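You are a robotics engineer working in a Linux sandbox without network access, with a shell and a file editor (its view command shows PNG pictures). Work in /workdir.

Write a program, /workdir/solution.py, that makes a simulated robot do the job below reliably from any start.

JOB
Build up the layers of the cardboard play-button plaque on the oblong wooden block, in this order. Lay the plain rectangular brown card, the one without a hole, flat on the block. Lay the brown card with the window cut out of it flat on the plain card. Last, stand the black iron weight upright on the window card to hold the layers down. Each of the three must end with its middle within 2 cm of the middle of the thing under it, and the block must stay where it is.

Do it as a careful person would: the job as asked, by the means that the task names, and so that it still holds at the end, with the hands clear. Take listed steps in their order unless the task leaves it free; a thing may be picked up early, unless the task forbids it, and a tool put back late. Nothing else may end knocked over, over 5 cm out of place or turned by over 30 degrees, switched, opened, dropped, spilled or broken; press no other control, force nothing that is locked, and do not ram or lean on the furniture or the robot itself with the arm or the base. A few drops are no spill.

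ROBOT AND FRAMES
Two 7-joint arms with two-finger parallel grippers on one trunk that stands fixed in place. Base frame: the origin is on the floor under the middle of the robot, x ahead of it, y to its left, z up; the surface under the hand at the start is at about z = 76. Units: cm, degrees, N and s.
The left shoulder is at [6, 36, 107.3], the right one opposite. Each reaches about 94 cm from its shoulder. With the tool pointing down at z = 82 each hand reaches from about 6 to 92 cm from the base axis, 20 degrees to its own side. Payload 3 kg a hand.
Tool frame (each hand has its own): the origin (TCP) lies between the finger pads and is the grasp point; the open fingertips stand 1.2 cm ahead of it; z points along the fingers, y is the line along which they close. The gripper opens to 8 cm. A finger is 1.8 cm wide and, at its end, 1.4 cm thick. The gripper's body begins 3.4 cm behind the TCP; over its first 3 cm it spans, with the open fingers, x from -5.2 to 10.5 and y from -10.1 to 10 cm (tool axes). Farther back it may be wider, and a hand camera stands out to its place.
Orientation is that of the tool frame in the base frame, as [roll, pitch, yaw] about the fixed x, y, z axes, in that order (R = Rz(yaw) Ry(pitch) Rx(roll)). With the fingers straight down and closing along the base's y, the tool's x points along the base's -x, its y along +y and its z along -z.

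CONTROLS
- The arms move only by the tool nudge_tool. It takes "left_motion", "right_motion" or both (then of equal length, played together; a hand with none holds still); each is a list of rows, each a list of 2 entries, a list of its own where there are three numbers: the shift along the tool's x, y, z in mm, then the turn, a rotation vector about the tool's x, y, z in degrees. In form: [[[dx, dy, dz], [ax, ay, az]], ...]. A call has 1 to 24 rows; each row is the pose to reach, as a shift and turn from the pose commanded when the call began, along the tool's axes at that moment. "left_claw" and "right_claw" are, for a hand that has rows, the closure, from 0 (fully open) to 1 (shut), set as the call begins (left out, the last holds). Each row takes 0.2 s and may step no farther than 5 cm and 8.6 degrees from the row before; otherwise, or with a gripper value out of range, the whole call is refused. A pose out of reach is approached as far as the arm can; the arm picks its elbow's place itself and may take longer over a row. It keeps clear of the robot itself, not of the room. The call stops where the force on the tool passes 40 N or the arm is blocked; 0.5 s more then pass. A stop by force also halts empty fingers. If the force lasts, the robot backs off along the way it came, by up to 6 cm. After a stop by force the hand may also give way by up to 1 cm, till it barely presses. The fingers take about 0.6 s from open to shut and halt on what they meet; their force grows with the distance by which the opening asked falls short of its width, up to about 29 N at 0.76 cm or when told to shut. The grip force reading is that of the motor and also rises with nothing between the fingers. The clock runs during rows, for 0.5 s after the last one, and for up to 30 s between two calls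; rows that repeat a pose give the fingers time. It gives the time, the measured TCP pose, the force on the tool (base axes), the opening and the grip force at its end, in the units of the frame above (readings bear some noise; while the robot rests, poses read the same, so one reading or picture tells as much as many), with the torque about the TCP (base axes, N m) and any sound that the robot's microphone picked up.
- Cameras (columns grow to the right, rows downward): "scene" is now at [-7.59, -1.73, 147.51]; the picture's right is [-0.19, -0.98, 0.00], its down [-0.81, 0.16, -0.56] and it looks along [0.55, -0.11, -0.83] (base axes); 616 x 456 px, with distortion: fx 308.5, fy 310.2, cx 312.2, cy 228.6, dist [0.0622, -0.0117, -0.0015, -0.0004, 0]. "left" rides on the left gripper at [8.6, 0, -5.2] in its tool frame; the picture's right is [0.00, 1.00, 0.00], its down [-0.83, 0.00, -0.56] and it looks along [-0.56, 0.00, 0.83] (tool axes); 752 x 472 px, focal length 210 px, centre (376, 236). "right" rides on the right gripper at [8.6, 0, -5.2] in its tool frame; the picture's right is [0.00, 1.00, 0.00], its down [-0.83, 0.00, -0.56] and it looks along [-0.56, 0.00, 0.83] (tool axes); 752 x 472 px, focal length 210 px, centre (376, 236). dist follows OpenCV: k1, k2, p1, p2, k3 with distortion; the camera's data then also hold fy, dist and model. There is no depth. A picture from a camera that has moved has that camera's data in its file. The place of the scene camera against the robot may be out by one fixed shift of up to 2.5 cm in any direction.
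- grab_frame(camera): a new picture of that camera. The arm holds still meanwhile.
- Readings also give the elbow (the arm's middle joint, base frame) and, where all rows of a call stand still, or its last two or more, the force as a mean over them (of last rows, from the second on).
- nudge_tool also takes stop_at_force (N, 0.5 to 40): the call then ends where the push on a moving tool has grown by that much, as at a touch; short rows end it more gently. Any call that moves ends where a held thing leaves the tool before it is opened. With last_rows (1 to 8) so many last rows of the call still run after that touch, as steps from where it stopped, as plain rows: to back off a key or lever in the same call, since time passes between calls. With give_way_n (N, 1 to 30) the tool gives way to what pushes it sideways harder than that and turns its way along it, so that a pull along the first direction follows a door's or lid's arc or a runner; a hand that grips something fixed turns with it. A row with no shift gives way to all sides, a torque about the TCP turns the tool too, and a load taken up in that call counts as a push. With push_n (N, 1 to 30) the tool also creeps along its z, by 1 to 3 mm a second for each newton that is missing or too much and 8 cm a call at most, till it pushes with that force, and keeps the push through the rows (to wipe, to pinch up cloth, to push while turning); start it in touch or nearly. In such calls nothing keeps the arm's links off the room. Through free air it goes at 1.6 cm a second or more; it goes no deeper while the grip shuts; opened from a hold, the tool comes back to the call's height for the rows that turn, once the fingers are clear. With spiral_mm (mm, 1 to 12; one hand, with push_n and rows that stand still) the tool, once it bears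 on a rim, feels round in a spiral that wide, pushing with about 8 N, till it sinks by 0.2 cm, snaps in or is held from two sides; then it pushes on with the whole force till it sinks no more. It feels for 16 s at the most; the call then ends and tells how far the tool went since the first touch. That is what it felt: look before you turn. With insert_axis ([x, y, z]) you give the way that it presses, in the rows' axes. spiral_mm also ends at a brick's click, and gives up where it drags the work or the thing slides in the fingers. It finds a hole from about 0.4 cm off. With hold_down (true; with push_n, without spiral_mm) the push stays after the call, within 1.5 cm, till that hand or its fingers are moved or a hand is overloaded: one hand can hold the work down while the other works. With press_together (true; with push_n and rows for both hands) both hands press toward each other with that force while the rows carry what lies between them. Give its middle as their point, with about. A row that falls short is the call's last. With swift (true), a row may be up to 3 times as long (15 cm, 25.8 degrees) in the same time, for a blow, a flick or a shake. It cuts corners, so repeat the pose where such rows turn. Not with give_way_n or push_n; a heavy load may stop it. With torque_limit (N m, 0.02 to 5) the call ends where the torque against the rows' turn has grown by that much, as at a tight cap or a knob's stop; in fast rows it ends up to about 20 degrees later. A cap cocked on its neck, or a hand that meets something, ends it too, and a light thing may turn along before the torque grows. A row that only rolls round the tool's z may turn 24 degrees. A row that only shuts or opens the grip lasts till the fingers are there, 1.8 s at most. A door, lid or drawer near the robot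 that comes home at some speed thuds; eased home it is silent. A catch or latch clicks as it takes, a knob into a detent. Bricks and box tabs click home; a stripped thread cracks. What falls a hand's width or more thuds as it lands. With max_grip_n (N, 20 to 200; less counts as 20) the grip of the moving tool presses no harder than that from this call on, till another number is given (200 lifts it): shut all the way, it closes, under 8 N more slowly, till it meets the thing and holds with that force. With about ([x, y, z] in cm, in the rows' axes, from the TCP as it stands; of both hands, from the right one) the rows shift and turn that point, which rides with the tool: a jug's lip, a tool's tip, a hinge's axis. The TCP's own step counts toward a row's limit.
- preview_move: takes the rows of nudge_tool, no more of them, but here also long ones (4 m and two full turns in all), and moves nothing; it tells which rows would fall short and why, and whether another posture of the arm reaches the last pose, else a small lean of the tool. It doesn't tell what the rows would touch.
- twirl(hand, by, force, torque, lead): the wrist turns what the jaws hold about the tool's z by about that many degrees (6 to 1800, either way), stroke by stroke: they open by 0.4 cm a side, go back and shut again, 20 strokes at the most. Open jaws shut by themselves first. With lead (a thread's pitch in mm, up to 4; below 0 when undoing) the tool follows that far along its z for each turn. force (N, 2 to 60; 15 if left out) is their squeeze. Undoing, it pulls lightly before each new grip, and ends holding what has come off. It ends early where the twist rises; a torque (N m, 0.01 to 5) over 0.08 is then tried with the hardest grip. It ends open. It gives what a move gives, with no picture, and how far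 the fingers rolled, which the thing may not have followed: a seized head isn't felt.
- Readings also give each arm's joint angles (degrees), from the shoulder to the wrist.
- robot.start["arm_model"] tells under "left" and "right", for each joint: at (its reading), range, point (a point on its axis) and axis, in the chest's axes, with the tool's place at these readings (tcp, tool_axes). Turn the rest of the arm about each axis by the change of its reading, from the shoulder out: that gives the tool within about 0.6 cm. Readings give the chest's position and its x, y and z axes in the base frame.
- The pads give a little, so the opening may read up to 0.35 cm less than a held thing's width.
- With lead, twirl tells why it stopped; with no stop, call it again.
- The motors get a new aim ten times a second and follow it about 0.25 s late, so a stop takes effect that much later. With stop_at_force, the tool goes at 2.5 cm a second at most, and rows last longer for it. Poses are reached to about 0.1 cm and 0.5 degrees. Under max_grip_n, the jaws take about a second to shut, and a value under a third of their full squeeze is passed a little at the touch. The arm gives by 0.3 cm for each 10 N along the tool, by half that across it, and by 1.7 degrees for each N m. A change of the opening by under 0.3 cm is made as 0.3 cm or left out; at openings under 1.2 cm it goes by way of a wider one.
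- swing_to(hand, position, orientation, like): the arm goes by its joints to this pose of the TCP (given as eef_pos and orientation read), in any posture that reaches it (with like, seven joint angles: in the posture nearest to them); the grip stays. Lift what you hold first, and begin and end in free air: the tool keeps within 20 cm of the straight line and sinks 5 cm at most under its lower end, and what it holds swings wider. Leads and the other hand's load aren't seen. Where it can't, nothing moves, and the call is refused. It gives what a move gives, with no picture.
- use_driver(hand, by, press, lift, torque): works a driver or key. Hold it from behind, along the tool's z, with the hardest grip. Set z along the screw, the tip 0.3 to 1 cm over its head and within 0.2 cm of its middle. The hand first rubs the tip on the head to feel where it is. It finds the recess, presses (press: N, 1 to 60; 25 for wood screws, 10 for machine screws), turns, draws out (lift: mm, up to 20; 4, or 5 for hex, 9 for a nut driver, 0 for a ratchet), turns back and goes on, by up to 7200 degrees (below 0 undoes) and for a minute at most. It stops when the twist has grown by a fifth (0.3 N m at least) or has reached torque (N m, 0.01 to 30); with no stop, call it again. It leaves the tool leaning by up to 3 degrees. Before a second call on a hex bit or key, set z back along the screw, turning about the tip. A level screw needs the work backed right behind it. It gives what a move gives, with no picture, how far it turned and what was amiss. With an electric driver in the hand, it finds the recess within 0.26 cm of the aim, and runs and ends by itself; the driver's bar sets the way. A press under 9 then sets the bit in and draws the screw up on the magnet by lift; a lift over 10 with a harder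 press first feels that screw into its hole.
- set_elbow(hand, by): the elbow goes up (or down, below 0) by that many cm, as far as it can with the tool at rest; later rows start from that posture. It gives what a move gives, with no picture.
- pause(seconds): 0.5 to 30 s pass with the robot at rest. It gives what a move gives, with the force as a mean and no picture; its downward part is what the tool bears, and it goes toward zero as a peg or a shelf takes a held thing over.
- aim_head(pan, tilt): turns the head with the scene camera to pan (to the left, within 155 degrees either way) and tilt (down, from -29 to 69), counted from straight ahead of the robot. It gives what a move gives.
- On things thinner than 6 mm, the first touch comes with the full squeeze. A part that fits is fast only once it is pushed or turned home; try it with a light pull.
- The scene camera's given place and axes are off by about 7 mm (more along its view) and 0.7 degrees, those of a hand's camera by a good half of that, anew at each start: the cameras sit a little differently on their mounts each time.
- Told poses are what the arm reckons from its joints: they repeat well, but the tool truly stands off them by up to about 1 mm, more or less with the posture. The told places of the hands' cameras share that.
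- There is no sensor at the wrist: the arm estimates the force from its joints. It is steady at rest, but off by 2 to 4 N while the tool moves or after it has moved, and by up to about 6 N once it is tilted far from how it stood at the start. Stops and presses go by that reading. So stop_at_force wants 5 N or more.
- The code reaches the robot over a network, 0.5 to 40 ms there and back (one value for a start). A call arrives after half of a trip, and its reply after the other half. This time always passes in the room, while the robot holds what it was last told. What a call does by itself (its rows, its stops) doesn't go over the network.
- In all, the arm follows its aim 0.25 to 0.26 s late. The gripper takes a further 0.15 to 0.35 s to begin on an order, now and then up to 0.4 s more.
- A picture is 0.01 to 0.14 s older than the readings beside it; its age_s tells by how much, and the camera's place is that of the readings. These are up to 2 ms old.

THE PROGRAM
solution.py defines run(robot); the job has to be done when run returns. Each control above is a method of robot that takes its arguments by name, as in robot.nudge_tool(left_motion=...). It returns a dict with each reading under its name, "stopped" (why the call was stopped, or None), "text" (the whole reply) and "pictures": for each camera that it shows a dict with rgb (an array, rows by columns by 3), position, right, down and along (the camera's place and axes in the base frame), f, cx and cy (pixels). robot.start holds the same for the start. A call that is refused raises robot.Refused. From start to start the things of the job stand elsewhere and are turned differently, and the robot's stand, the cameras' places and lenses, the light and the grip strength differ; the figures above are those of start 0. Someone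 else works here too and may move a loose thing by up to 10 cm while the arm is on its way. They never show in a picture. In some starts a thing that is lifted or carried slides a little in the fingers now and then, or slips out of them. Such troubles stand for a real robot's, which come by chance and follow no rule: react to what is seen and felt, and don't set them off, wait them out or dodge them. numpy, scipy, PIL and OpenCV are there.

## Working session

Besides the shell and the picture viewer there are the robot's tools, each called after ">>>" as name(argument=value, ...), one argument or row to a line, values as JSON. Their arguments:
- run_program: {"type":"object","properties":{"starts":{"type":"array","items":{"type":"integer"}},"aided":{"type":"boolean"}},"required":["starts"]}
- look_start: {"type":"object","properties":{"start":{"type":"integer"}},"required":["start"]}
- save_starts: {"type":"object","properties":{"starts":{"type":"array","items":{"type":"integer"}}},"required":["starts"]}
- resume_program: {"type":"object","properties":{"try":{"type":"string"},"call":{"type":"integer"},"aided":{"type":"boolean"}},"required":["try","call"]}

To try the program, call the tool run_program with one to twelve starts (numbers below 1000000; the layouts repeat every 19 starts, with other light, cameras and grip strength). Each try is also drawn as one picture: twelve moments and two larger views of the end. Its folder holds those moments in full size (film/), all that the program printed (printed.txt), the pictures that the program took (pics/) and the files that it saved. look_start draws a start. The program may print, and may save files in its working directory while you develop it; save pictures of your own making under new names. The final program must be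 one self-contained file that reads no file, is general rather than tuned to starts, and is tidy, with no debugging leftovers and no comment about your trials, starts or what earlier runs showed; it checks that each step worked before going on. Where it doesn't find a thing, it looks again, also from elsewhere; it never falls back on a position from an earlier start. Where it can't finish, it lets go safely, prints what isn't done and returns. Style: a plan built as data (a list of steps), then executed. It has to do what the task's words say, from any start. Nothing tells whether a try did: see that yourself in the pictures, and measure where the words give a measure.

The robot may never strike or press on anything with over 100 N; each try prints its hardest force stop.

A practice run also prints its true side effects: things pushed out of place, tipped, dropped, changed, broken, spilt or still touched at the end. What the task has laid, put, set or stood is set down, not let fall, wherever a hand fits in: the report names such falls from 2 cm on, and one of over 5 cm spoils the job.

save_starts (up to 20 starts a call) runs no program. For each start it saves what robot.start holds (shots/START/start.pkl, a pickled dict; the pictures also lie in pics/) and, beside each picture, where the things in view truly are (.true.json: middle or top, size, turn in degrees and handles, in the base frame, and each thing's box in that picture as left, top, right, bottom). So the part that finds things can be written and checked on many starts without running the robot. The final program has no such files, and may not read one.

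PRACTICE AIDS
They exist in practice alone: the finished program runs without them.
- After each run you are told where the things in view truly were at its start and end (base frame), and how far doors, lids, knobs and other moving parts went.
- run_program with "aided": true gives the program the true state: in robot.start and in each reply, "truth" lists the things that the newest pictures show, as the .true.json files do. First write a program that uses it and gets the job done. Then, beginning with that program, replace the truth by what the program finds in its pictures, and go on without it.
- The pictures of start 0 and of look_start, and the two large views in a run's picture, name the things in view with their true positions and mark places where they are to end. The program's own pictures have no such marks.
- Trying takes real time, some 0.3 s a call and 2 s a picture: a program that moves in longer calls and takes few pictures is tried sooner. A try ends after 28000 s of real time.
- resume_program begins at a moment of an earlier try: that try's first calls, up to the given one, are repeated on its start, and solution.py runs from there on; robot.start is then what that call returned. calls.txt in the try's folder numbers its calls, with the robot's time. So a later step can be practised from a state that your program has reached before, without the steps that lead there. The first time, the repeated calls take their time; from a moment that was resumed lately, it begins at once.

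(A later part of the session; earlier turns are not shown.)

```bash
cd /workdir && ls dev runs && cat dev/build.sh && cat dev/p1.py
```

```text
dev:
build.sh
cols.py
e1.py
e2.py
e3.py
hook.py
lib0.py
m.py
mounts.py
off.py
p1.py
p2.py
p3.py
t1.py
t2.py
t3.py
win.py

runs:
002_start0
003_start0
004_start4
006_start0
007_start0
008_start1
008_start11
008_start12
008_start16
008_start18
008_start4
cd /workdir; if [ "$1" = final ]; then cat dev/p1.py dev/p2.py dev/p3.py > solution.py; else cat dev/p1.py dev/p2.py dev/p3.py dev/hook.py $2 > solution.py; fi; python3 -m py_compile solution.py
"""Stacks the plain card, the window card and the iron weight on the wooden block.

Lengths are in cm, angles in degrees, places in the robot's base frame.
"""
from collections import namedtuple
from dataclasses import dataclass, replace

import cv2
import numpy as np
from scipy import ndimage
from scipy.spatial.transform import Rotation

# ---------------------------------------------------------------- the things

TABLE = 76.0
WORK_AREA = ((22.0, 88.0), (-56.0, 56.0))       # x and y range in which things are looked for


def box(xs, ys, zs):
    return np.array([(x, y, z) for x in xs for y in ys for z in zs], float)


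def turned(*rings):
    """Points on level circles, each given as (radius, height)."""
    angles = np.radians(np.arange(0, 360, 10))
    return np.array([(r * np.cos(a), r * np.sin(a), z) for r, z in rings for a in angles])


@dataclass(frozen=True, eq=False)
class Thing:
    name: str
    length: float
    width: float
    height: float
    parts: tuple                # convex point sets about the middle of the foot, x along the length
    period: int                 # the turn after which it looks the same, 0 if it is round
    tint: float = None          # log of red over blue against the table, None if it is black
    window: np.ndarray = None


def slab(name, length, width, height, tint, bevel=0.0, window=None):
    ends = np.array([-0.5, 0.5])
    body = np.vstack([box(ends * (length - 2 * bevel), ends * (width - 2 * bevel), (0, height)),
                      box(ends * (length - bevel), ends * (width - bevel), (bevel, height - bevel))])
    if window is None:
        return Thing(name, length, width, height, (body,), 180, tint)
    corners = np.array([(x, y, height / 2) for x, y in window])
    return Thing(name, length, width, height, (body,), 360, tint, corners)


BLOCK = slab('wooden block', 13.0, 7.0, 3.0, 0.49, bevel=0.25)
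PLAIN = slab('plain card', 10.8, 7.5, 0.3, 0.91)
WINDOW = slab('window card', 10.8, 7.1, 0.3, 0.73,
              window=((1.9, 2.3), (-0.7, -2.4), (-3.8, -2.4), (-3.7, 2.35)))
WEIGHT = Thing('iron weight', 6.2, 6.2, 7.2,
               (turned((2.85, 0), (3.0, 0.3), (3.0, 3.8), (1.0, 4.6)),
                turned((0.85, 4.6), (0.85, 6.0)),
                turned((1.2, 5.9), (1.5, 6.2), (1.5, 6.8), (1.1, 7.2))), 0)
THINGS = (BLOCK, PLAIN, WINDOW, WEIGHT)


@dataclass(frozen=True)
class Place:
    """Where the middle of a thing's foot is, how it is turned and how well a picture bears that out."""
    x: float
    y: float
    z: float = TABLE
    yaw: float = 0.0
    score: float = 0.0

    @property
    def xy(self):
        return np.array([self.x, self.y])

    def apart(self, other):
        return float(np.linalg.norm(self.xy - other.xy))

    def put(self, points):
        return points @ spin(self.yaw).T + (self.x, self.y, self.z)


def spin(yaw):
    c, s = np.cos(np.radians(yaw)), np.sin(np.radians(yaw))
    return np.array([[c, -s, 0], [s, c, 0], [0, 0, 1]])


def wrap(angle, period=360):
    return (angle + period / 2) % period - period / 2


def ramp(value, zero, one):
    return np.clip((value - zero) / (one - zero), 0, 1).astype(np.float32)


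def plane(xs, ys, z):
    """A level grid of points, with x down the rows and y along the columns."""
    x, y = np.meshgrid(xs, ys, indexing='ij')
    return np.stack([x, y, np.full_like(x, z)], axis=-1)


def fill_hull(image, pixels, value):
    corners = np.round(np.clip(pixels, -2e4, 2e4) * 16).astype(np.int32)
    cv2.fillConvexPoly(image, cv2.convexHull(corners), value, shift=4)


# ---------------------------------------------------------------- seeing

SURE = 0.7     # a score from which a match counts


def camera_axes(picture):
    return np.array([picture['right'], picture['down'], picture['along']], float)


class View:
    """A picture with its camera, and its colours measured against the bare table."""

    def __init__(self, picture, shift=0.0, hidden=()):
        self.picture = picture
        self.eye = np.asarray(picture['position'], float) + shift
        self.axes = camera_axes(picture)
        self.by_hand = len(hidden) > 0
        self.known = np.ones(picture['rgb'].shape[:2], np.float32)
        for part in hidden:
            fill_hull(self.known, self.pixels(part), 0)
        light = np.log(cv2.GaussianBlur(picture['rgb'].astype(np.float32), (0, 0), 0.7) + 4)
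        spots = plane(np.arange(44, 76, 0.5), np.arange(-36, 36, 0.5), TABLE)
        seen = self.sample(self.known, spots) > 0.99
        table = self.sample(light, spots)[seen] if seen.sum() > 200 else light[self.known > 0]
        red, green, blue = np.moveaxis(light - np.median(table, axis=0), -1, 0)
        self.tint = red - blue
        self.hue = red - green
        self.shade = np.maximum(np.maximum(red, green), blue)
        self.black = ramp(self.shade, -0.45, -0.75) * ramp(np.abs(self.tint), 0.5, 0.3)
        self.brown = ramp(self.tint, 0.2, 0.4) * ramp(self.hue, 0.02, 0.1)
        self.bare = ramp(np.abs(self.tint), 0.3, 0.2) * ramp(np.abs(self.hue), 0.16, 0.1) * ramp(self.shade, -0.7, -0.5)

    def pixels(self, points):
        cam = (points - self.eye) @ self.axes.T
        depth = np.maximum(cam[..., 2], 1e-2)
        x, y = np.clip(cam[..., 0] / depth, -50, 50), np.clip(cam[..., 1] / depth, -50, 50)
        if self.picture.get('dist') is not None:
            k1, k2, p1, p2, k3 = self.picture['dist']
            r2 = np.minimum(x * x + y * y, 3.5)
            gain = 1 + r2 * (k1 + r2 * (k2 + r2 * k3))
            x, y = (x * gain + 2 * p1 * x * y + p2 * (r2 + 2 * x * x),
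                    y * gain + 2 * p2 * x * y + p1 * (r2 + 2 * y * y))
        return np.stack([self.picture['f'] * x + self.picture['cx'] - 0.5,
                         self.picture.get('fy', self.picture['f']) * y + self.picture['cy'] - 0.5], axis=-1)

    def sample(self, image, points):
        return cv2.remap(image, self.pixels(points).astype(np.float32), None, cv2.INTER_LINEAR)

    def cast(self, points, level):
        """Where points appear on a level plane from this camera."""
        rays = points - self.eye
        return (self.eye + rays * (level - self.eye[2]) / np.minimum(rays[:, 2:], -0.5))[:, :2]

    def cue(self, thing, stacked):
        """How much each pixel looks like the thing, and whether the pixel tells anything."""
        speck = np.ones((5, 5), np.uint8)
        if thing.tint is None:
            return cv2.morphologyEx(self.black, cv2.MORPH_CLOSE, speck), self.known
        known = self.known * (cv2.morphologyEx(self.black, cv2.MORPH_OPEN, speck, iterations=2) < 0.5)
        if not stacked:
            return self.brown, known
        tint = cv2.GaussianBlur(self.tint, (0, 0), 1.0)
        like = ramp(tint, 0.64, 0.78) if thing is PLAIN else ramp(tint, 0.56, 0.66) * ramp(tint, 0.86, 0.78)
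        like = cv2.morphologyEx(like * ramp(self.hue, 0.52, 0.44), cv2.MORPH_OPEN, speck)
        return self.brown * cv2.dilate(like, speck[:3, :3]), known


def outline_fit(view, thing, cue, guess, reach, yaws, cell, band, play=0.0, least_seen=0.6):
    """Slides the thing's outline over the picture, up to reach (x, y) from a guess.

    Gives the places at which it fits better than all around, best first. The outline is
    judged over a band to both sides, less a share of play right at the edge.
    """
    level = guess.z + min(thing.height / 2, 2.5)
    places = [replace(guess, yaw=float(yaw)) for yaw in yaws]
    far_ranging = max(reach) > 15

    def drawn(place, points):
        points = place.put(points)
        return ((points[:, :2] if far_ranging else view.cast(points, level)) - guess.xy)[:, ::-1] / cell

    extent = max(np.abs(drawn(place, part)).max() for place in places for part in thing.parts)
    half = int(min(extent, 25 / cell) + 2.5 * band / cell) + 1
    slack = np.ceil(np.array(reach) / cell).astype(int)
    grid = plane(*(middle + np.arange(-half - n, half + n + 1) * cell for middle, n in zip(guess.xy, slack)), level)
    known = view.sample(cue[1], grid)
    like = view.sample(cue[0], grid) * known

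    def painted(place, parts):
        mask = np.zeros((3 * (2 * half + 1),) * 2, np.float32)
        for part in parts:
            fill_hull(mask, 3 * (drawn(place, part) + half) + 1, 1)
        return cv2.resize(mask, (2 * half + 1,) * 2, interpolation=cv2.INTER_AREA)

    def mean_under(kernel):
        kernel = kernel / max(kernel.sum(), 1e-6)
        share = cv2.matchTemplate(known, kernel, cv2.TM_CCORR)
        return cv2.matchTemplate(like, kernel, cv2.TM_CCORR) / np.maximum(share, 0.03), share

    scores = []
    for place in places:
        core = mask = painted(place, thing.parts)
        if thing.window is not None:
            core = painted(place, [thing.window])
            mask = mask * (1 - core)
        soft = cv2.GaussianBlur(mask, (0, 0), band / cell)
        firm = (2 * cv2.GaussianBlur(mask, (0, 0), play / cell) - 1) ** 2 if play else 1
        inside, share = mean_under(mask * (1 - soft) * firm)
        outside, _ = mean_under((1 - mask) * soft * firm)
        middle, middle_share = mean_under(core * cv2.GaussianBlur(core, (0, 0), 0.8 / cell) ** 4)
        wrong_middle = 1.5 * (1 - middle) if thing.window is None else middle
        scores.append(inside - outside - wrong_middle * (middle_share > 0.1) - 1.5 * np.maximum(least_seen - share, 0))
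    score, turn = np.max(scores, axis=0), np.argmax(scores, axis=0)
    peaks = np.argwhere(score >= ndimage.maximum_filter(score, int(8 / cell), mode='nearest'))
    peaks = sorted(peaks.tolist(), key=lambda p: -score[p[0], p[1]])[:4]
    return [replace(places[turn[i, j]], x=float(guess.x + (i - slack[0]) * cell),
                    y=float(guess.y + (j - slack[1]) * cell), score=float(score[i, j])) for i, j in peaks]


def yaws_about(thing, yaw, spread, step):
    return yaw + np.arange(-spread, spread + step / 2, step) if thing.period else [0.0]


def sharpen(view, thing, cue, place, least_seen=0.6):
    """Refines a rough match as far as the picture resolves, and scores it by outline and colour."""
    pixel = float(np.linalg.norm(view.eye - (place.x, place.y, place.z))) / view.picture['f']
    fine = float(np.clip(4 * pixel, 0.35, 0.8))
    passes = (2.4, 9, 3, 0.2, 0.7, 0.2), (0.5, 2.25, 0.75, fine / 8, fine, fine / 3), (0, 0, 1, 0.1, 0.8, 0.4)
    for reach, spread, step, cell, band, play in passes:
        yaws = yaws_about(thing, place.yaw, spread, step)
        place = outline_fit(view, thing, cue, place, (reach, reach), yaws, cell, band, play, least_seen)[0]
    if thing.tint is None:
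        return place
    rim = box(np.linspace(-0.44, 0.44, 11) * thing.length, (-0.41 * thing.width, 0.41 * thing.width), (thing.height,))
    spots = place.put(rim)[None]
    tints = view.sample(view.tint, spots)[view.sample(cue[1], spots) > 0.5]
    off = abs(float(np.median(tints)) - thing.tint) if tints.size else 0.0
    return replace(place, score=place.score - 2 * max(0.0, off - 0.12 - pixel / 3))


def find_near(view, thing, guess, radius, spread=None, stacked=False, least_seen=0.6):
    """Looks for the thing within a radius of a guess, turned any way or by at most spread."""
    cue = view.cue(thing, stacked)
    yaws = yaws_about(thing, guess.yaw, thing.period / 2 if spread is None else spread, 10)
    rough = outline_fit(view, thing, cue, guess, (radius, radius), yaws, 0.3, 0.9, least_seen=least_seen)
    return max((sharpen(view, thing, cue, p, least_seen) for p in rough[:2] if p.score >= rough[0].score - 0.2),
               key=lambda p: p.score)


def find_anywhere(view, thing):
    """Looks for the thing all over the table and gives the places where it may be."""
    cue = view.cue(thing, False)
    middle, reach = Place(*np.mean(WORK_AREA, axis=1)), np.ptp(WORK_AREA, axis=1) / 2
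    rough = outline_fit(view, thing, cue, middle, reach, yaws_about(thing, 0, thing.period / 2, 15), 0.45, 1.0)
    return [sharpen(view, thing, cue, p) for p in rough if p.score > 0.05]


def agree(views, thing):
    """The place on the table that the views bear out best together, or None."""
    sightings = [(rank, p) for rank, view in enumerate(views) for p in find_anywhere(view, thing) if p.score > 0.5]
    best, best_support = None, 0.0
    for _, place in sightings:
        alike = {rank: p for rank, p in sorted(sightings, key=lambda s: s[1].score) if p.apart(place) < 5}
        support = sum(p.score - 0.5 for p in alike.values())
        if support > best_support:
            by_hand = [p for rank, p in alike.items() if views[rank].by_hand] or list(alike.values())
            best, best_support = max(by_hand, key=lambda p: p.score), support
    return best if best_support > 0.3 else None


# ---------------------------------------------------------------- the hand's own shape

OPEN = 8.0
TIP = 1.2                                       # the fingertips stand this far ahead of the TCP
PAD = np.array([0.1, 4.38, 0.1])                # the middle of an open finger's black pad, tool frame


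def hand_parts(gap):
    """Generous convex covers of the fingers and the gripper's body, in the tool frame."""
    parts = [box((-3.0, 2.0), (-11, 11), (-3.3, -4.5))]
    for side in (-1, 1):
        inner = gap / 2
        tip = box((-1.1, 1.1), (side * (inner - 0.15), side * (inner + 1.5)), (TIP + 0.15, -1.0))
        root = box((-1.3, 1.3), (side * (inner + 0.3), side * (inner + 3.0)), (-3.4,))
        parts.append(np.vstack([tip, root]))
    return parts


def find_pads(brightness, expected):
    """The pixel middles of the two black finger pads, or None if they don't both stand out."""
    row, column = np.round(expected.mean(axis=0)[::-1]).astype(int)
    patch = brightness[row - 60:row + 60, column - 170:column + 170]
    limit = 0.62 * np.percentile(patch, 3) + 0.38 * np.median(patch)
    dark = cv2.morphologyEx((brightness < limit).astype(np.uint8), cv2.MORPH_OPEN, np.ones((5, 5), np.uint8))
    _, _, stats, middles = cv2.connectedComponentsWithStats(dark)
    found = []
    for near in expected:
        fits = (np.linalg.norm(middles - near, axis=1) < 45) & (stats[:, 4] > 800) & (stats[:, 4] < 3000)
        if fits.sum() != 1:
            return None
        found.append((middles[fits][0], stats[fits][0][4]))
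    (left, left_area), (right, right_area) = found
    alike = abs(np.log(left_area / right_area)) < 0.25 and abs(left[1] - right[1]) < 9
    return np.array([left, right]) if alike else None


def camera_shift(picture, brightness, position, axes):
    """How far a hand camera sits off its given place (tool frame), judged by the open pads."""
    camera = camera_axes(picture)
    pads = (np.array([PAD * (1, -1, 1), PAD]) @ axes.T + position - picture['position']) @ camera.T
    centre = np.array([picture['cx'], picture['cy']]) - 0.5
    seen = find_pads(brightness, pads[:, :2] / pads[:, 2:] * picture['f'] + centre)
    if seen is None:
        return None
    rays = np.c_[(seen - centre) / picture['f'], np.ones(2)]
    depth = 2 * PAD[1] / np.linalg.norm(rays[1] - rays[0])
    return axes.T @ camera.T @ (pads.mean(axis=0) - depth * rays.mean(axis=0))
```

```bash
cd /workdir && cat dev/p2.py
```

```text
# ---------------------------------------------------------------- moving a hand

# The fingers point down, less a lean that takes the wrist back; at yaw 0 they close along the base's y.
Pose = namedtuple('Pose', 'x y z yaw lean', defaults=(0.0, 0.0))


def tool_axes(pose):
    return spin(pose.yaw) @ np.diag([-1.0, 1.0, -1.0]) @ Rotation.from_euler('y', -pose.lean, degrees=True).as_matrix()


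def in_base(pose, points):
    return points @ tool_axes(pose).T + pose[:3]


def between(start, end, shift, turn):
    """Poses from start (left out) to end, at most shift cm and turn degrees apart."""
    change = np.subtract(end, start)
    count = int(max(1, np.ceil(np.linalg.norm(change[:3]) / shift), np.ceil(np.linalg.norm(change[3:]) / turn)))
    return [Pose(*(np.array(start) + change * k / count)) for k in range(1, count + 1)]


class Trouble(Exception):
    """A step didn't go as planned and has to be thought over."""


class Hand:
    """One arm with its gripper and camera."""

    def __init__(self, robot, side):
        self.robot, self.side = robot, side
        self.outward = 1 if side == 'left' else -1
        self.shoulder = np.array(robot.start['arm_model'][side]['point'][0][:2])
        self.parking = Pose(38, 46 * self.outward, 110)
        self.pose = Pose(0, 0, 0)
        self.shift = np.zeros(3)
        self.read(robot.start)
        picture = robot.start['pictures'][side]
        self.brightest = picture['rgb'].max(axis=2)
        self.mount_place = self.axes.T @ (picture['position'] - self.position)
        self.mount_axes = camera_axes(picture) @ self.axes

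    def read(self, reply):
        self.position = np.array(reply[self.side + '_eef_pos'], float)
        self.axes = Rotation.from_euler('xyz', reply[self.side + '_orientation'], degrees=True).as_matrix()
        self.gap = reply[self.side + '_finger_gap']
        self.squeeze = reply[self.side + '_gripper_force']
        self.force = np.array(reply[self.side + '_contact_force'], float)
        yaw = np.degrees(np.arctan2(-self.axes[0, 1], self.axes[1, 1]))
        lean = np.degrees(np.arctan2(-self.axes[2, 0], -self.axes[2, 2]))
        self.pose = Pose(*self.position, self.pose.yaw + wrap(yaw - self.pose.yaw), lean)

    def rows(self, poses):
        return [[(10 * self.axes.T @ (pose[:3] - self.position)).tolist(),
                 Rotation.from_matrix(self.axes.T @ tool_axes(pose)).as_rotvec(degrees=True).tolist()]
                for pose in poses]

    def nudge(self, poses, **options):
        reply = self.robot.nudge_tool(**{self.side + '_motion': self.rows(poses)}, **options)
        self.read(reply)
        return reply['stopped']

    def move(self, goal, pace=3.5, **options):
        """Goes straight to the goal by pace cm a row; tells why it was stopped, if it was."""
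        poses = between(self.pose, goal, pace, 7.5)
        for first in range(0, len(poses), 20):
            stopped = self.nudge(poses[first:first + 20], **options)
            if stopped:
                return stopped
        return None

    def go(self, goal, pace=3.5):
        """Moves through free air and makes sure that it got there."""
        stopped = self.move(goal, pace)
        if stopped or np.linalg.norm(self.position - goal[:3]) > 1.0:
            raise Trouble(f'the {self.side} hand was held up ({stopped or "out of reach"})')

    def rise(self, height):
        if self.pose.z < height - 0.3:
            self.move(self.pose._replace(z=height))

    def feel_down(self, goal, early):
        """Sinks toward the goal till it touches. A stop above the height early is tried once more."""
        for _ in range(2):
            touched = self.move(goal, pace=0.2, stop_at_force=6)
            if not touched or self.pose.z < early:
                break
        return touched

    def set_gap(self, gap, force=200):
        claw = {self.side + '_claw': float(np.clip(1 - gap / OPEN, 0, 1))}
        still = [[[0, 0, 0], [0, 0, 0]]] * 6
        self.read(self.robot.nudge_tool(**{self.side + '_motion': still}, **claw, max_grip_n=force))

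    def reaches(self, poses):
        """Whether the arm can follow these poses from where it is."""
        steps = [step for start, end in zip([self.pose] + poses, poses) for step in between(start, end, 200, 80)]
        try:
            reply = self.robot.preview_move(**{self.side + '_motion': self.rows(steps)})
        except self.robot.Refused:
            return False
        return 'fall short' not in reply['text']

    def look(self, hidden=()):
        """A view from the hand's camera, whose place is set right by the finger pads in it."""
        picture = self.robot.grab_frame(camera=self.side)['pictures'][self.side]
        self.axes = Rotation.from_matrix(camera_axes(picture).T @ self.mount_axes).as_matrix()
        self.position = picture['position'] - self.axes @ self.mount_place
        if self.gap > OPEN - 0.08:
            self.brightest = np.maximum(self.brightest, picture['rgb'].max(axis=2))
            shift = camera_shift(picture, self.brightest, self.position, self.axes)
            if shift is not None:
                self.shift = shift
        own = [part @ self.axes.T + self.position for part in hand_parts(self.gap)]
        return View(picture, self.axes @ self.shift, own + list(hidden))


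# ---------------------------------------------------------------- room on the table

def sheet(xs, ys, z, step=0.8):
    """Points that cover a rectangle given by its x and y range."""
    along = [np.linspace(low, high, int(np.ceil((high - low) / step)) + 1) for low, high in (xs, ys)]
    return box(*along, (z,))


# The undersides of the open fingers, the gripper's body with the camera, and the wrist (tool frame).
FINGERS = np.vstack([sheet((-0.9, 0.9), (4.0, outer), z, 0.5) * (1, side, 1)
                     for side in (-1, 1) for outer, z in ((5.4, TIP), (6.6, -1.6))])
BODY = np.vstack([sheet((-5.2, 5.2), (-10.1, 10.1), -3.4), sheet((5.2, 10.5), (-4.0, 4.0), -3.4)])
WRIST = turned((7.0, -24.0), (3.5, -24.0))


class Table:
    """A map of the table top: where it is bare, and where something stands that is no part of the job."""

    CELL = 0.25
    XS, YS = (np.arange(low - 12, high + 12, 0.25) for low, high in WORK_AREA)

    def __init__(self, views, places):
        grid = plane(self.XS, self.YS, TABLE)
        bare, other = (np.zeros(grid.shape[:2], int) for _ in range(2))
        for view in views:
            known = view.known.copy()
            for thing, place in places.items():
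                for part in thing.parts:
                    fill_hull(known, view.pixels(place.put(part * 1.15)), 0)
            seen, clear = view.sample(known, grid) > 0.99, view.sample(view.bare, grid) > 0.5
            bare += seen & clear
            other += seen & ~clear
        speck = np.ones((7, 7), bool)
        self.clutter = ndimage.binary_opening((other > 0) & (bare == 0), speck)
        self.near_clutter = ndimage.distance_transform_edt(~self.clutter) * self.CELL < 1.5
        doubtful = (bare == 0) & ((other > 0) | (self.heights(places, 2.5) == 0))
        self.room = ndimage.distance_transform_edt(~ndimage.binary_opening(doubtful, speck[:3, :3])) * self.CELL

    def heights(self, places, margin):
        """How high the job's things stand over each cell, each grown sideways by a margin."""
        grid = plane(self.XS, self.YS, 0.0)
        heights = np.zeros(grid.shape[:2])
        for thing, place in places.items():
            local = (grid - (place.x, place.y, 0)) @ spin(place.yaw)
            for part in thing.parts:
                if thing.period:
                    over = (np.abs(local[..., :2]) < np.array([thing.length, thing.width]) / 2 + margin).all(axis=-1)
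                else:
                    over = np.hypot(local[..., 0], local[..., 1]) < part[:, 0].max() + margin
                heights = np.maximum(heights, over * (place.z + part[:, 2].max()))
        return heights

    def at(self, image, points):
        rows = np.clip(np.round((points[..., 0] - self.XS[0]) / self.CELL).astype(int), 0, len(self.XS) - 1)
        columns = np.clip(np.round((points[..., 1] - self.YS[0]) / self.CELL).astype(int), 0, len(self.YS) - 1)
        return image[rows, columns]

    def clash(self, heights, pose):
        """How deep the open hand would be in one of the job's things."""
        fingers, body = in_base(pose, FINGERS), in_base(pose, BODY)
        return max(0.0, (self.at(heights, fingers) - fingers[:, 2]).max() - 0.05,
                   (self.at(heights, body) - body[:, 2]).max() + 0.15)

    def crowding(self, pose):
        """A cost for having the hand over other things, whose heights aren't known."""
        fingers_over = self.at(self.clutter, in_base(pose, FINGERS)).mean() * (pose.z < TABLE + 4.5)
        return (30 * fingers_over + 8 * self.at(self.near_clutter, in_base(pose, BODY)).mean()
                + 5 * self.at(self.near_clutter, in_base(pose, WRIST)).mean())

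    def route(self, heights, load, start, end):
        """A low way from start to end for a hand and its load (tool frame), as a list of poses.

        It keeps to the bare table where it can, and is lifted only over what lies in the way.
        """
        low = TABLE + 1.0 + start.z - in_base(start, load)[:, 2].min()
        hand = np.vstack([FINGERS[::3], BODY[::3]])
        points = np.vstack([load, hand]) @ tool_axes(start._replace(yaw=0)).T
        carried = np.arange(len(points)) < len(load)

        def leg(a, b):
            poses = np.array([a] + between(a, b, 1.0, 6.0))
            cos, sin = (f(np.radians(poses[:, 3:4])) for f in (np.cos, np.sin))
            swept = np.stack([poses[:, :1] + cos * points[:, 0] - sin * points[:, 1],
                              poses[:, 1:2] + sin * points[:, 0] + cos * points[:, 1]], axis=-1)
            clutter = self.at(self.clutter, swept)
            tops = np.maximum(self.at(heights, swept), clutter * carried * (TABLE + 3.6))
            poses[:, 2] = np.maximum((tops + 0.7 - points[:, 2]).max(axis=1), low)
            crowded = self.at(self.near_clutter, swept)
            cost = 1 + 0.6 * (poses[:, 2] - low) + 3 * np.maximum(poses[:, 2] - low - 3.6, 0)
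            return poses, (cost + 30 * crowded[:, carried].mean(axis=1) + 3 * crowded.mean(axis=1)).sum()

        middle = (np.array(start[:2]) + end[:2]) / 2
        corners = [Pose(*middle, 0, (start.yaw + end.yaw) / 2, end.lean)]
        corners += [Pose(*(middle + (dx, dy)), 0, end.yaw, end.lean)
                    for dx in np.arange(-20, 10.1, 2.5) for dy in np.arange(-25, 25.1, 2.5)]
        ways = [(leg(start._replace(z=0), c), leg(c, end._replace(z=0))) for c in corners]
        first, second = min(ways, key=lambda way: way[0][1] + way[1][1])
        track = np.vstack([first[0], second[0][1:]])
        track[0, 2], track[-1, 2] = max(track[0, 2], start.z + 1.0), max(track[-1, 2], end.z + 0.7)
        levels = ndimage.grey_closing(np.maximum(track[:-1, 2], track[1:, 2]), 9, mode='nearest')
        poses = []
        for k, level in enumerate(levels):
            if not poses or abs(level - poses[-1].z) > 0.05:
                if poses:
                    poses.append(Pose(*track[k])._replace(z=poses[-1].z))
                poses.append(Pose(*track[k])._replace(z=level))
            elif k == len(first[0]) - 1:
                poses.append(Pose(*track[k])._replace(z=level))
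        return poses + [end._replace(z=levels[-1])]
```

```bash
cd /workdir && cat dev/p3.py; cat dev/hook.py
```

```text
# ---------------------------------------------------------------- the job

CENTRED = 1.2           # a layer farther than this from the middle of the one under it is laid anew
TRAVEL = TABLE + 13     # at this height the fingers pass over all the job's things on the table
KNOB = 6.0              # height over the weight's foot at which its knob is gripped
KNOB_WIDTH = 3.2

# A way to take a thing: its yaw, the shift of the grip along it, the hand's lean, and the yaw at the goal.
Grip = namedtuple('Grip', 'hand yaw shift lean end_yaw')


def grip_pose(thing, place, yaw, grip):
    """The pose of the hand that holds the thing at a place, at about the given yaw."""
    if thing is WEIGHT:
        return Pose(place.x, place.y, place.z + KNOB, yaw, grip.lean)
    yaw += wrap(place.yaw - yaw, 180)
    x, y, _ = spin(yaw)[:, 0] * grip.shift + (place.x, place.y, 0)
    return Pose(x, y, place.z + TIP, yaw, grip.lean)


def on_top(base, place):
    return replace(place, z=place.z + base.height)


class Job:
    def __init__(self, robot):
        self.robot = robot
        self.hands = [Hand(robot, 'left'), Hand(robot, 'right')]
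        self.places = {}
        self.table = None
        self.held = None

    # -- looking

    def others(self, *things):
        return {thing: place for thing, place in self.places.items() if thing not in things}

    def other(self, hand):
        return self.hands[hand is self.hands[0]]

    def stacked(self, thing):
        return thing in self.places and self.places[thing].z > TABLE + 1.5

    def park(self, hand):
        if np.linalg.norm(hand.position - hand.parking[:3]) > 2:
            hand.rise(TRAVEL + 3)
            hand.go(hand.parking, pace=4.5)

    def survey(self):
        """Finds the things that lie on the table, from one pair of viewpoints after another."""
        wanted = [t for t in THINGS if not self.stacked(t) and not (t is BLOCK and self.stacked(PLAIN))]
        for thing in wanted:
            self.places.pop(thing, None)
        for x, y, pan in ((44, 22, 0), (36, 16, -15), (50, 18, 15), (40, 38, 0)):
            for hand in self.hands:
                hand.rise(TRAVEL + 3)
            for hand in sorted(self.hands, key=lambda h: h.position[2]):
                hand.go(Pose(x, y * hand.outward, 109), pace=4.5)
            views = [hand.look() for hand in self.hands]
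            self.robot.aim_head(pan=pan, tilt=52)
            scene = View(self.robot.grab_frame(camera='scene')['pictures']['scene'])
            for thing in wanted:
                place = None if thing in self.places else agree(views + [scene], thing)
                if place and all(place.apart(p) > 3 for t, p in self.places.items() if thing is BLOCK or t is BLOCK):
                    self.places[thing] = place
            self.table = Table(views, self.places)
            if len(self.places) == len(THINGS):
                return
        raise Trouble('not found: ' + ', '.join(t.name for t in THINGS if t not in self.places))

    def sight(self, view, thing, radius, spread=None):
        """The thing's place in a view, near where it was last seen, or None."""
        place = find_near(view, thing, self.places[thing], radius, spread, self.stacked(thing))
        return place if place.score > SURE else None

    def hover(self, hand, pose):
        """Brings one hand over a spot, with the other out of the way."""
        self.park(self.other(hand))
        hand.rise(TRAVEL)
        hand.go(pose._replace(z=max(pose.z, TRAVEL)))

    def inspect_block(self):
        """Measures the block's place from close by."""
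        place = self.places[BLOCK]
        hand = min(self.hands, key=lambda h: np.linalg.norm(h.shoulder - place.xy))
        self.hover(hand, Pose(place.x - 2, place.y, TRAVEL + 3))
        place = self.sight(hand.look(), BLOCK, 11)
        if place is None:
            raise Trouble('the block is not where it was seen')
        self.places[BLOCK] = place

    # -- choosing a grip

    def grips(self, thing, goal):
        """All ways to take the thing to the goal, as (how deep the hand would clash, cost, grip)."""
        place = self.places[thing]
        heights = self.table.heights(self.others(thing), 0.3)
        if thing is WEIGHT:
            ways = [(yaw, 0, lean, end) for yaw in range(-90, 91, 30) for lean in (0, 20) for end in {yaw, 0}]
        else:
            turns = [[a for a in wrap(p.yaw, 180) + np.array([0, -180, 180]) if abs(a) < 215] for p in (place, goal)]
            ways = [(yaw, shift, 0, end) for yaw in turns[0] for end in turns[1] for shift in (0, -1.5, 1.5, -3, 3)]
        options = []
        for way in ways:
            grip = Grip(None, *way)
            poses = grip_pose(thing, place, grip.yaw, grip), grip_pose(thing, goal, grip.end_yaw, grip)
            clash = max(self.table.clash(heights, pose) for pose in poses)
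            cost = (sum(self.table.crowding(pose) for pose in poses) + 0.5 * abs(grip.shift) + grip.lean / 40
                    + (abs(grip.yaw) + abs(grip.end_yaw) + abs(grip.yaw - grip.end_yaw)) / 60)
            for hand in self.hands:
                stretch = [np.linalg.norm(in_base(pose, np.array([0, 0, -20.0]))[:2] - hand.shoulder) for pose in poses]
                strain = sum(s / 30 + (max(0, s - 72) / 3.5) ** 2 for s in stretch)
                options.append((clash, cost + strain, grip._replace(hand=hand)))
        return sorted(options, key=lambda option: option[1])

    def choose_grip(self, thing, goal):
        """The easiest grip that is clear of the other things and within reach, or None."""
        clear = [grip for clash, _, grip in self.grips(thing, goal) if clash == 0]
        for grip in clear[:24]:
            take = grip_pose(thing, self.places[thing], grip.yaw, grip)
            leave = grip_pose(thing, goal, grip.end_yaw, grip)
            above = [pose._replace(z=max(TRAVEL, pose.z + 7)) for pose in (take, leave)]
            self.park(self.other(grip.hand))
            if grip.hand.reaches([above[0], take, leave, above[1]]):
                return grip
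        return None

    def free_spots(self, thing):
        """Places on the bare table with room for the thing and a hand, the handiest first."""
        place, block = self.places[thing], self.places[BLOCK]
        spots = plane(np.arange(36, 72, 2.0), np.arange(-44, 44, 2.0), TABLE).reshape(-1, 3)
        room = self.table.at(self.table.room, spots)
        apart = np.min([np.linalg.norm(spots[:, :2] - p.xy, axis=1) for p in self.others(thing).values()], axis=0)
        moved = np.linalg.norm(spots[:, :2] - place.xy, axis=1)
        cost = moved + 0.5 * np.linalg.norm(spots[:, :2] - block.xy, axis=1) + 4 * np.maximum(10 - room, 0)
        cost += 6 * np.maximum(17 - apart, 0) + 2 * np.maximum(42 - spots[:, 0], 0)
        usable = np.flatnonzero((room > thing.length / 2 + 2) & (apart > 14) & (moved > 4))
        chosen = []
        for k in usable[np.argsort(cost[usable])]:
            spot = Place(spots[k, 0], spots[k, 1], TABLE, block.yaw)
            if len(chosen) < 4 and all(spot.apart(other) > 6 for other in chosen):
                chosen.append(spot)
        return chosen

    def in_the_way(self, thing, goal):
        """The loose things that stand where the hand would best take or leave the thing, tallest first."""
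        grip = self.grips(thing, goal)[0][2]
        poses = grip_pose(thing, self.places[thing], grip.yaw, grip), grip_pose(thing, goal, grip.end_yaw, grip)
        loose = [t for t in (WEIGHT, WINDOW, PLAIN) if t is not thing and not self.stacked(t)]
        return [t for t in loose
                if any(self.table.clash(self.table.heights({t: self.places[t]}, 0.3), pose) for pose in poses)]

    # -- handling

    def holds(self, hand, thing):
        width = KNOB_WIDTH if thing is WEIGHT else thing.width
        return hand.squeeze > 5 and -0.42 < hand.gap - width < 0.2

    def close_in(self, thing, grip):
        """Lowers the open hand round the thing, looking again on the way. False if the thing was moved."""
        hand, planned = grip.hand, self.places[thing]
        self.hover(hand, grip_pose(thing, planned, grip.yaw, grip)._replace(z=planned.z + thing.height + 9))
        view = hand.look()
        for other in self.others(thing, BLOCK):
            if not self.stacked(other):
                self.places[other] = self.sight(view, other, 2, 10) or self.places[other]
        for lift in ((2.8, 0.0) if thing is WEIGHT else (4.0, 0.9, 0.0)):
            for _ in range(3):
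                place = self.sight(view, thing, 2.5, 10)
                if place is None or place.apart(planned) > 2:
                    return self.find_again(hand, thing)
                self.places[thing] = place
                target = grip_pose(thing, place, grip.yaw, grip)
                miss = tool_axes(target).T @ np.r_[hand.position[:2] - target[:2], 0]
                if lift > 0 or (abs(miss[1]) < (0.4 if thing is WEIGHT else 0.1) and abs(miss[0]) < 0.4):
                    break
                hand.move(target._replace(z=hand.pose.z))
                view = hand.look()
            if lift > 0:
                stopped = hand.move(target._replace(z=target.z + lift), pace=2.0, stop_at_force=10)
            elif thing is WEIGHT:
                stopped = hand.move(target, pace=0.5, stop_at_force=10)
            else:
                sink = 0.1 if self.stacked(thing) else 0.6
                hand.feel_down(target._replace(z=target.z - sink), early=target.z + 0.2)
                stopped = hand.pose.z > target.z + 0.7
            if stopped:
                raise Trouble(f'the hand met something on its way down to the {thing.name}')
            view = hand.look()
        place = self.sight(view, thing, 1.5, 0)
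        return True if place and place.apart(self.places[thing]) < 1 else self.find_again(hand, thing)

    def find_again(self, hand, thing):
        """Looks from higher up for a thing that isn't where it was."""
        hand.rise(TRAVEL + 5)
        place = self.sight(hand.look(), thing, 13)
        if place is None:
            raise Trouble(f'the {thing.name} is not where it was seen')
        print(f'the {thing.name} has been moved')
        self.places[thing] = place
        return False

    def carry(self, thing, goal, grip):
        """Takes the thing up, carries it low and sets it down at the goal. False if it was moved first."""
        hand = grip.hand
        if not self.close_in(thing, grip):
            return False
        if thing is WEIGHT:
            hand.set_gap(0)
        else:
            hand.set_gap(thing.width - 0.6, force=20)
        if not self.holds(hand, thing):
            raise Trouble(f'the fingers did not close on the {thing.name}')
        self.held = hand, thing
        start, origin = hand.pose, self.places.pop(thing)
        end = grip_pose(thing, goal, grip.end_yaw, grip)
        end = end._replace(z=start.z + goal.z - origin.z)
        footprint = sheet(*((-size / 2, size / 2) for size in (thing.length, thing.width)), 0, 1.0)
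        load = (origin.put(footprint) - start[:3]) @ tool_axes(start)
        for pose in self.table.route(self.table.heights(self.places, 1.2), load, start, end):
            stopped = hand.move(pose, pace=2.5)
            if not self.holds(hand, thing):
                self.held = None
                raise Trouble(f'the {thing.name} slipped out of the fingers')
            if stopped:
                raise Trouble(f'the hand was stopped while it carried the {thing.name}')
        hand.look()
        touched = hand.feel_down(end._replace(z=end.z - 0.5), early=end.z + 0.25)
        if not touched and self.holds(hand, thing):
            raise Trouble(f'nothing is there to set the {thing.name} on')
        self.held = None
        hand.set_gap(OPEN)
        hand.rise(goal.z + thing.height + 9)
        self.places[thing] = replace(goal, yaw=origin.yaw + end.yaw - start.yaw)
        place = self.sight(hand.look(), thing, 4, 20)
        if place is None:
            del self.places[thing]
            raise Trouble(f'the {thing.name} is not seen where it was set down')
        self.places[thing] = place
        return True

    def set_aside(self, thing):
        """Moves a thing to a free spot on the table."""
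        print(f'setting the {thing.name} aside')
        for spot in self.free_spots(thing):
            grip = self.choose_grip(thing, spot)
            if grip:
                return self.carry(thing, spot, grip)
        raise Trouble(f'no way to take the {thing.name}')

    # -- the steps of the plan

    def lies_on(self, thing, base):
        return (self.stacked(thing) and base in self.places
                and self.places[thing].apart(self.places[base]) < CENTRED)

    def stack(self, thing, base):
        """Works toward having the thing centred on its base."""
        goal = on_top(base, self.places[base])
        grip = self.choose_grip(thing, goal)
        if grip:
            self.carry(thing, goal, grip)
        else:
            self.set_aside((self.in_the_way(thing, goal) + [thing])[0])

    def let_go(self):
        """Sets down whatever is held and opens the hands."""
        if self.held:
            hand, thing = self.held
            hand.feel_down(hand.pose._replace(z=TABLE + (KNOB if thing is WEIGHT else TIP) - 0.5), early=0)
            self.held = None
        for hand in self.hands:
            if hand.gap < OPEN - 0.2:
                hand.set_gap(OPEN)
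            hand.rise(TRAVEL + 3)


Step = namedtuple('Step', 'words thing base')

PLAN = [
    Step('lay the plain card on the block', PLAIN, BLOCK),
    Step('lay the window card on the plain card', WINDOW, PLAIN),
    Step('stand the weight on the window card', WEIGHT, WINDOW),
]
MOST_ROUNDS = 16


def run(robot):
    job = Job(robot)
    lost = True
    for _ in range(MOST_ROUNDS):
        try:
            if lost:
                job.let_go()
                job.survey()
                if not job.stacked(PLAIN):
                    job.inspect_block()
                lost = False
            step = next((s for s in PLAN if not job.lies_on(s.thing, s.base)), None)
            if step is None:
                break
            print('step:', step.words)
            job.stack(step.thing, step.base)
        except (Trouble, robot.Refused) as trouble:
            print('trouble:', trouble)
            lost = True
    job.let_go()
    for hand in job.hands:
        job.park(hand)
    undone = [s.words for s in PLAN if not job.lies_on(s.thing, s.base)]
    print('not done: ' + '; '.join(undone) if undone else 'done: all three layers are in place')


# ---- development only: log every call
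import json as _json, builtins as _bi
_LOG = open('log.txt', 'w'); _RAW = open('raw.jsonl', 'w')
_N = {'wooden plinth': 'B', 'cardboard blank': 'P', 'window card': 'W', 'iron weight': 'G'}
def print(*a):
    _bi.print('>>', *a, file=_LOG, flush=True); _bi.print(*a)
class _Spy:
    def __init__(s, r): s.r = r; s.start = r.start; s.Refused = r.Refused; s.n = 0; s.tr = {}
    def __getattr__(s, name):
        def call(**kw):
            s.n += 1
            rep = getattr(s.r, name)(**kw)
            h = kw.get('camera') or ('left' if 'left_motion' in kw else 'right')
            tr = {_N[t['name']]: t['centre'] + [t['yaw'], t['tilt']] for t in rep.get('truth') or [] if t['name'] in _N and 'centre' in t}
            new = {k: v for k, v in tr.items() if s.tr.get(k) != v}; s.tr.update(tr)
            _bi.print(_json.dumps({'n': s.n, 'name': name, 'h': h, 'tr': s.tr, 'fresh': list(tr), **{k: v for k, v in rep.items() if k not in ('pictures', 'truth', 'text')}}, default=str), file=_RAW, flush=True)
            if name == 'preview_move':
                if 'fall short' in rep['text']: _bi.print(s.n, 'preview', rep['text'][:110], file=_LOG, flush=True)
            elif h != 'scene' and h + '_eef_pos' in rep:
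                o = rep[h + '_orientation']
                _bi.print(s.n, name[:4], h[0], 't%.0f' % rep['clock'], *rep[h + '_eef_pos'], 'yaw%.1f' % wrap(o[2] - 180), 'Fz', rep[h + '_contact_force'][2], 'gap', rep[h + '_finger_gap'], rep[h + '_gripper_force'],
                          (rep['stopped'] or '')[-75:] if 'as much as' not in (rep['stopped'] or '') else 'TOUCH', *[l for l in rep['text'].split('\n') if 'sound' in l or 'heard' in l], new or '', file=_LOG, flush=True)
            return rep
        return call
_run, _near, _agree = run, find_near, agree
def _fmt(p): return p and '%.2f %.2f %.1f yaw %.1f s %.2f' % (p.x, p.y, p.z, p.yaw, p.score)
def find_near(view, thing, *a, **k):
    p = _near(view, thing, *a, **k); _bi.print('      see', thing.name, _fmt(p), file=_LOG, flush=True); return p
def agree(views, thing):
    p = _agree(views, thing); _bi.print('      agree', thing.name, _fmt(p), file=_LOG, flush=True); return p
def run(robot):
    _json.dump({k: v for k, v in robot.start.items() if k not in ('pictures', 'truth', 'text')}, open('start.json', 'w'))
    _run(_Spy(robot))
```

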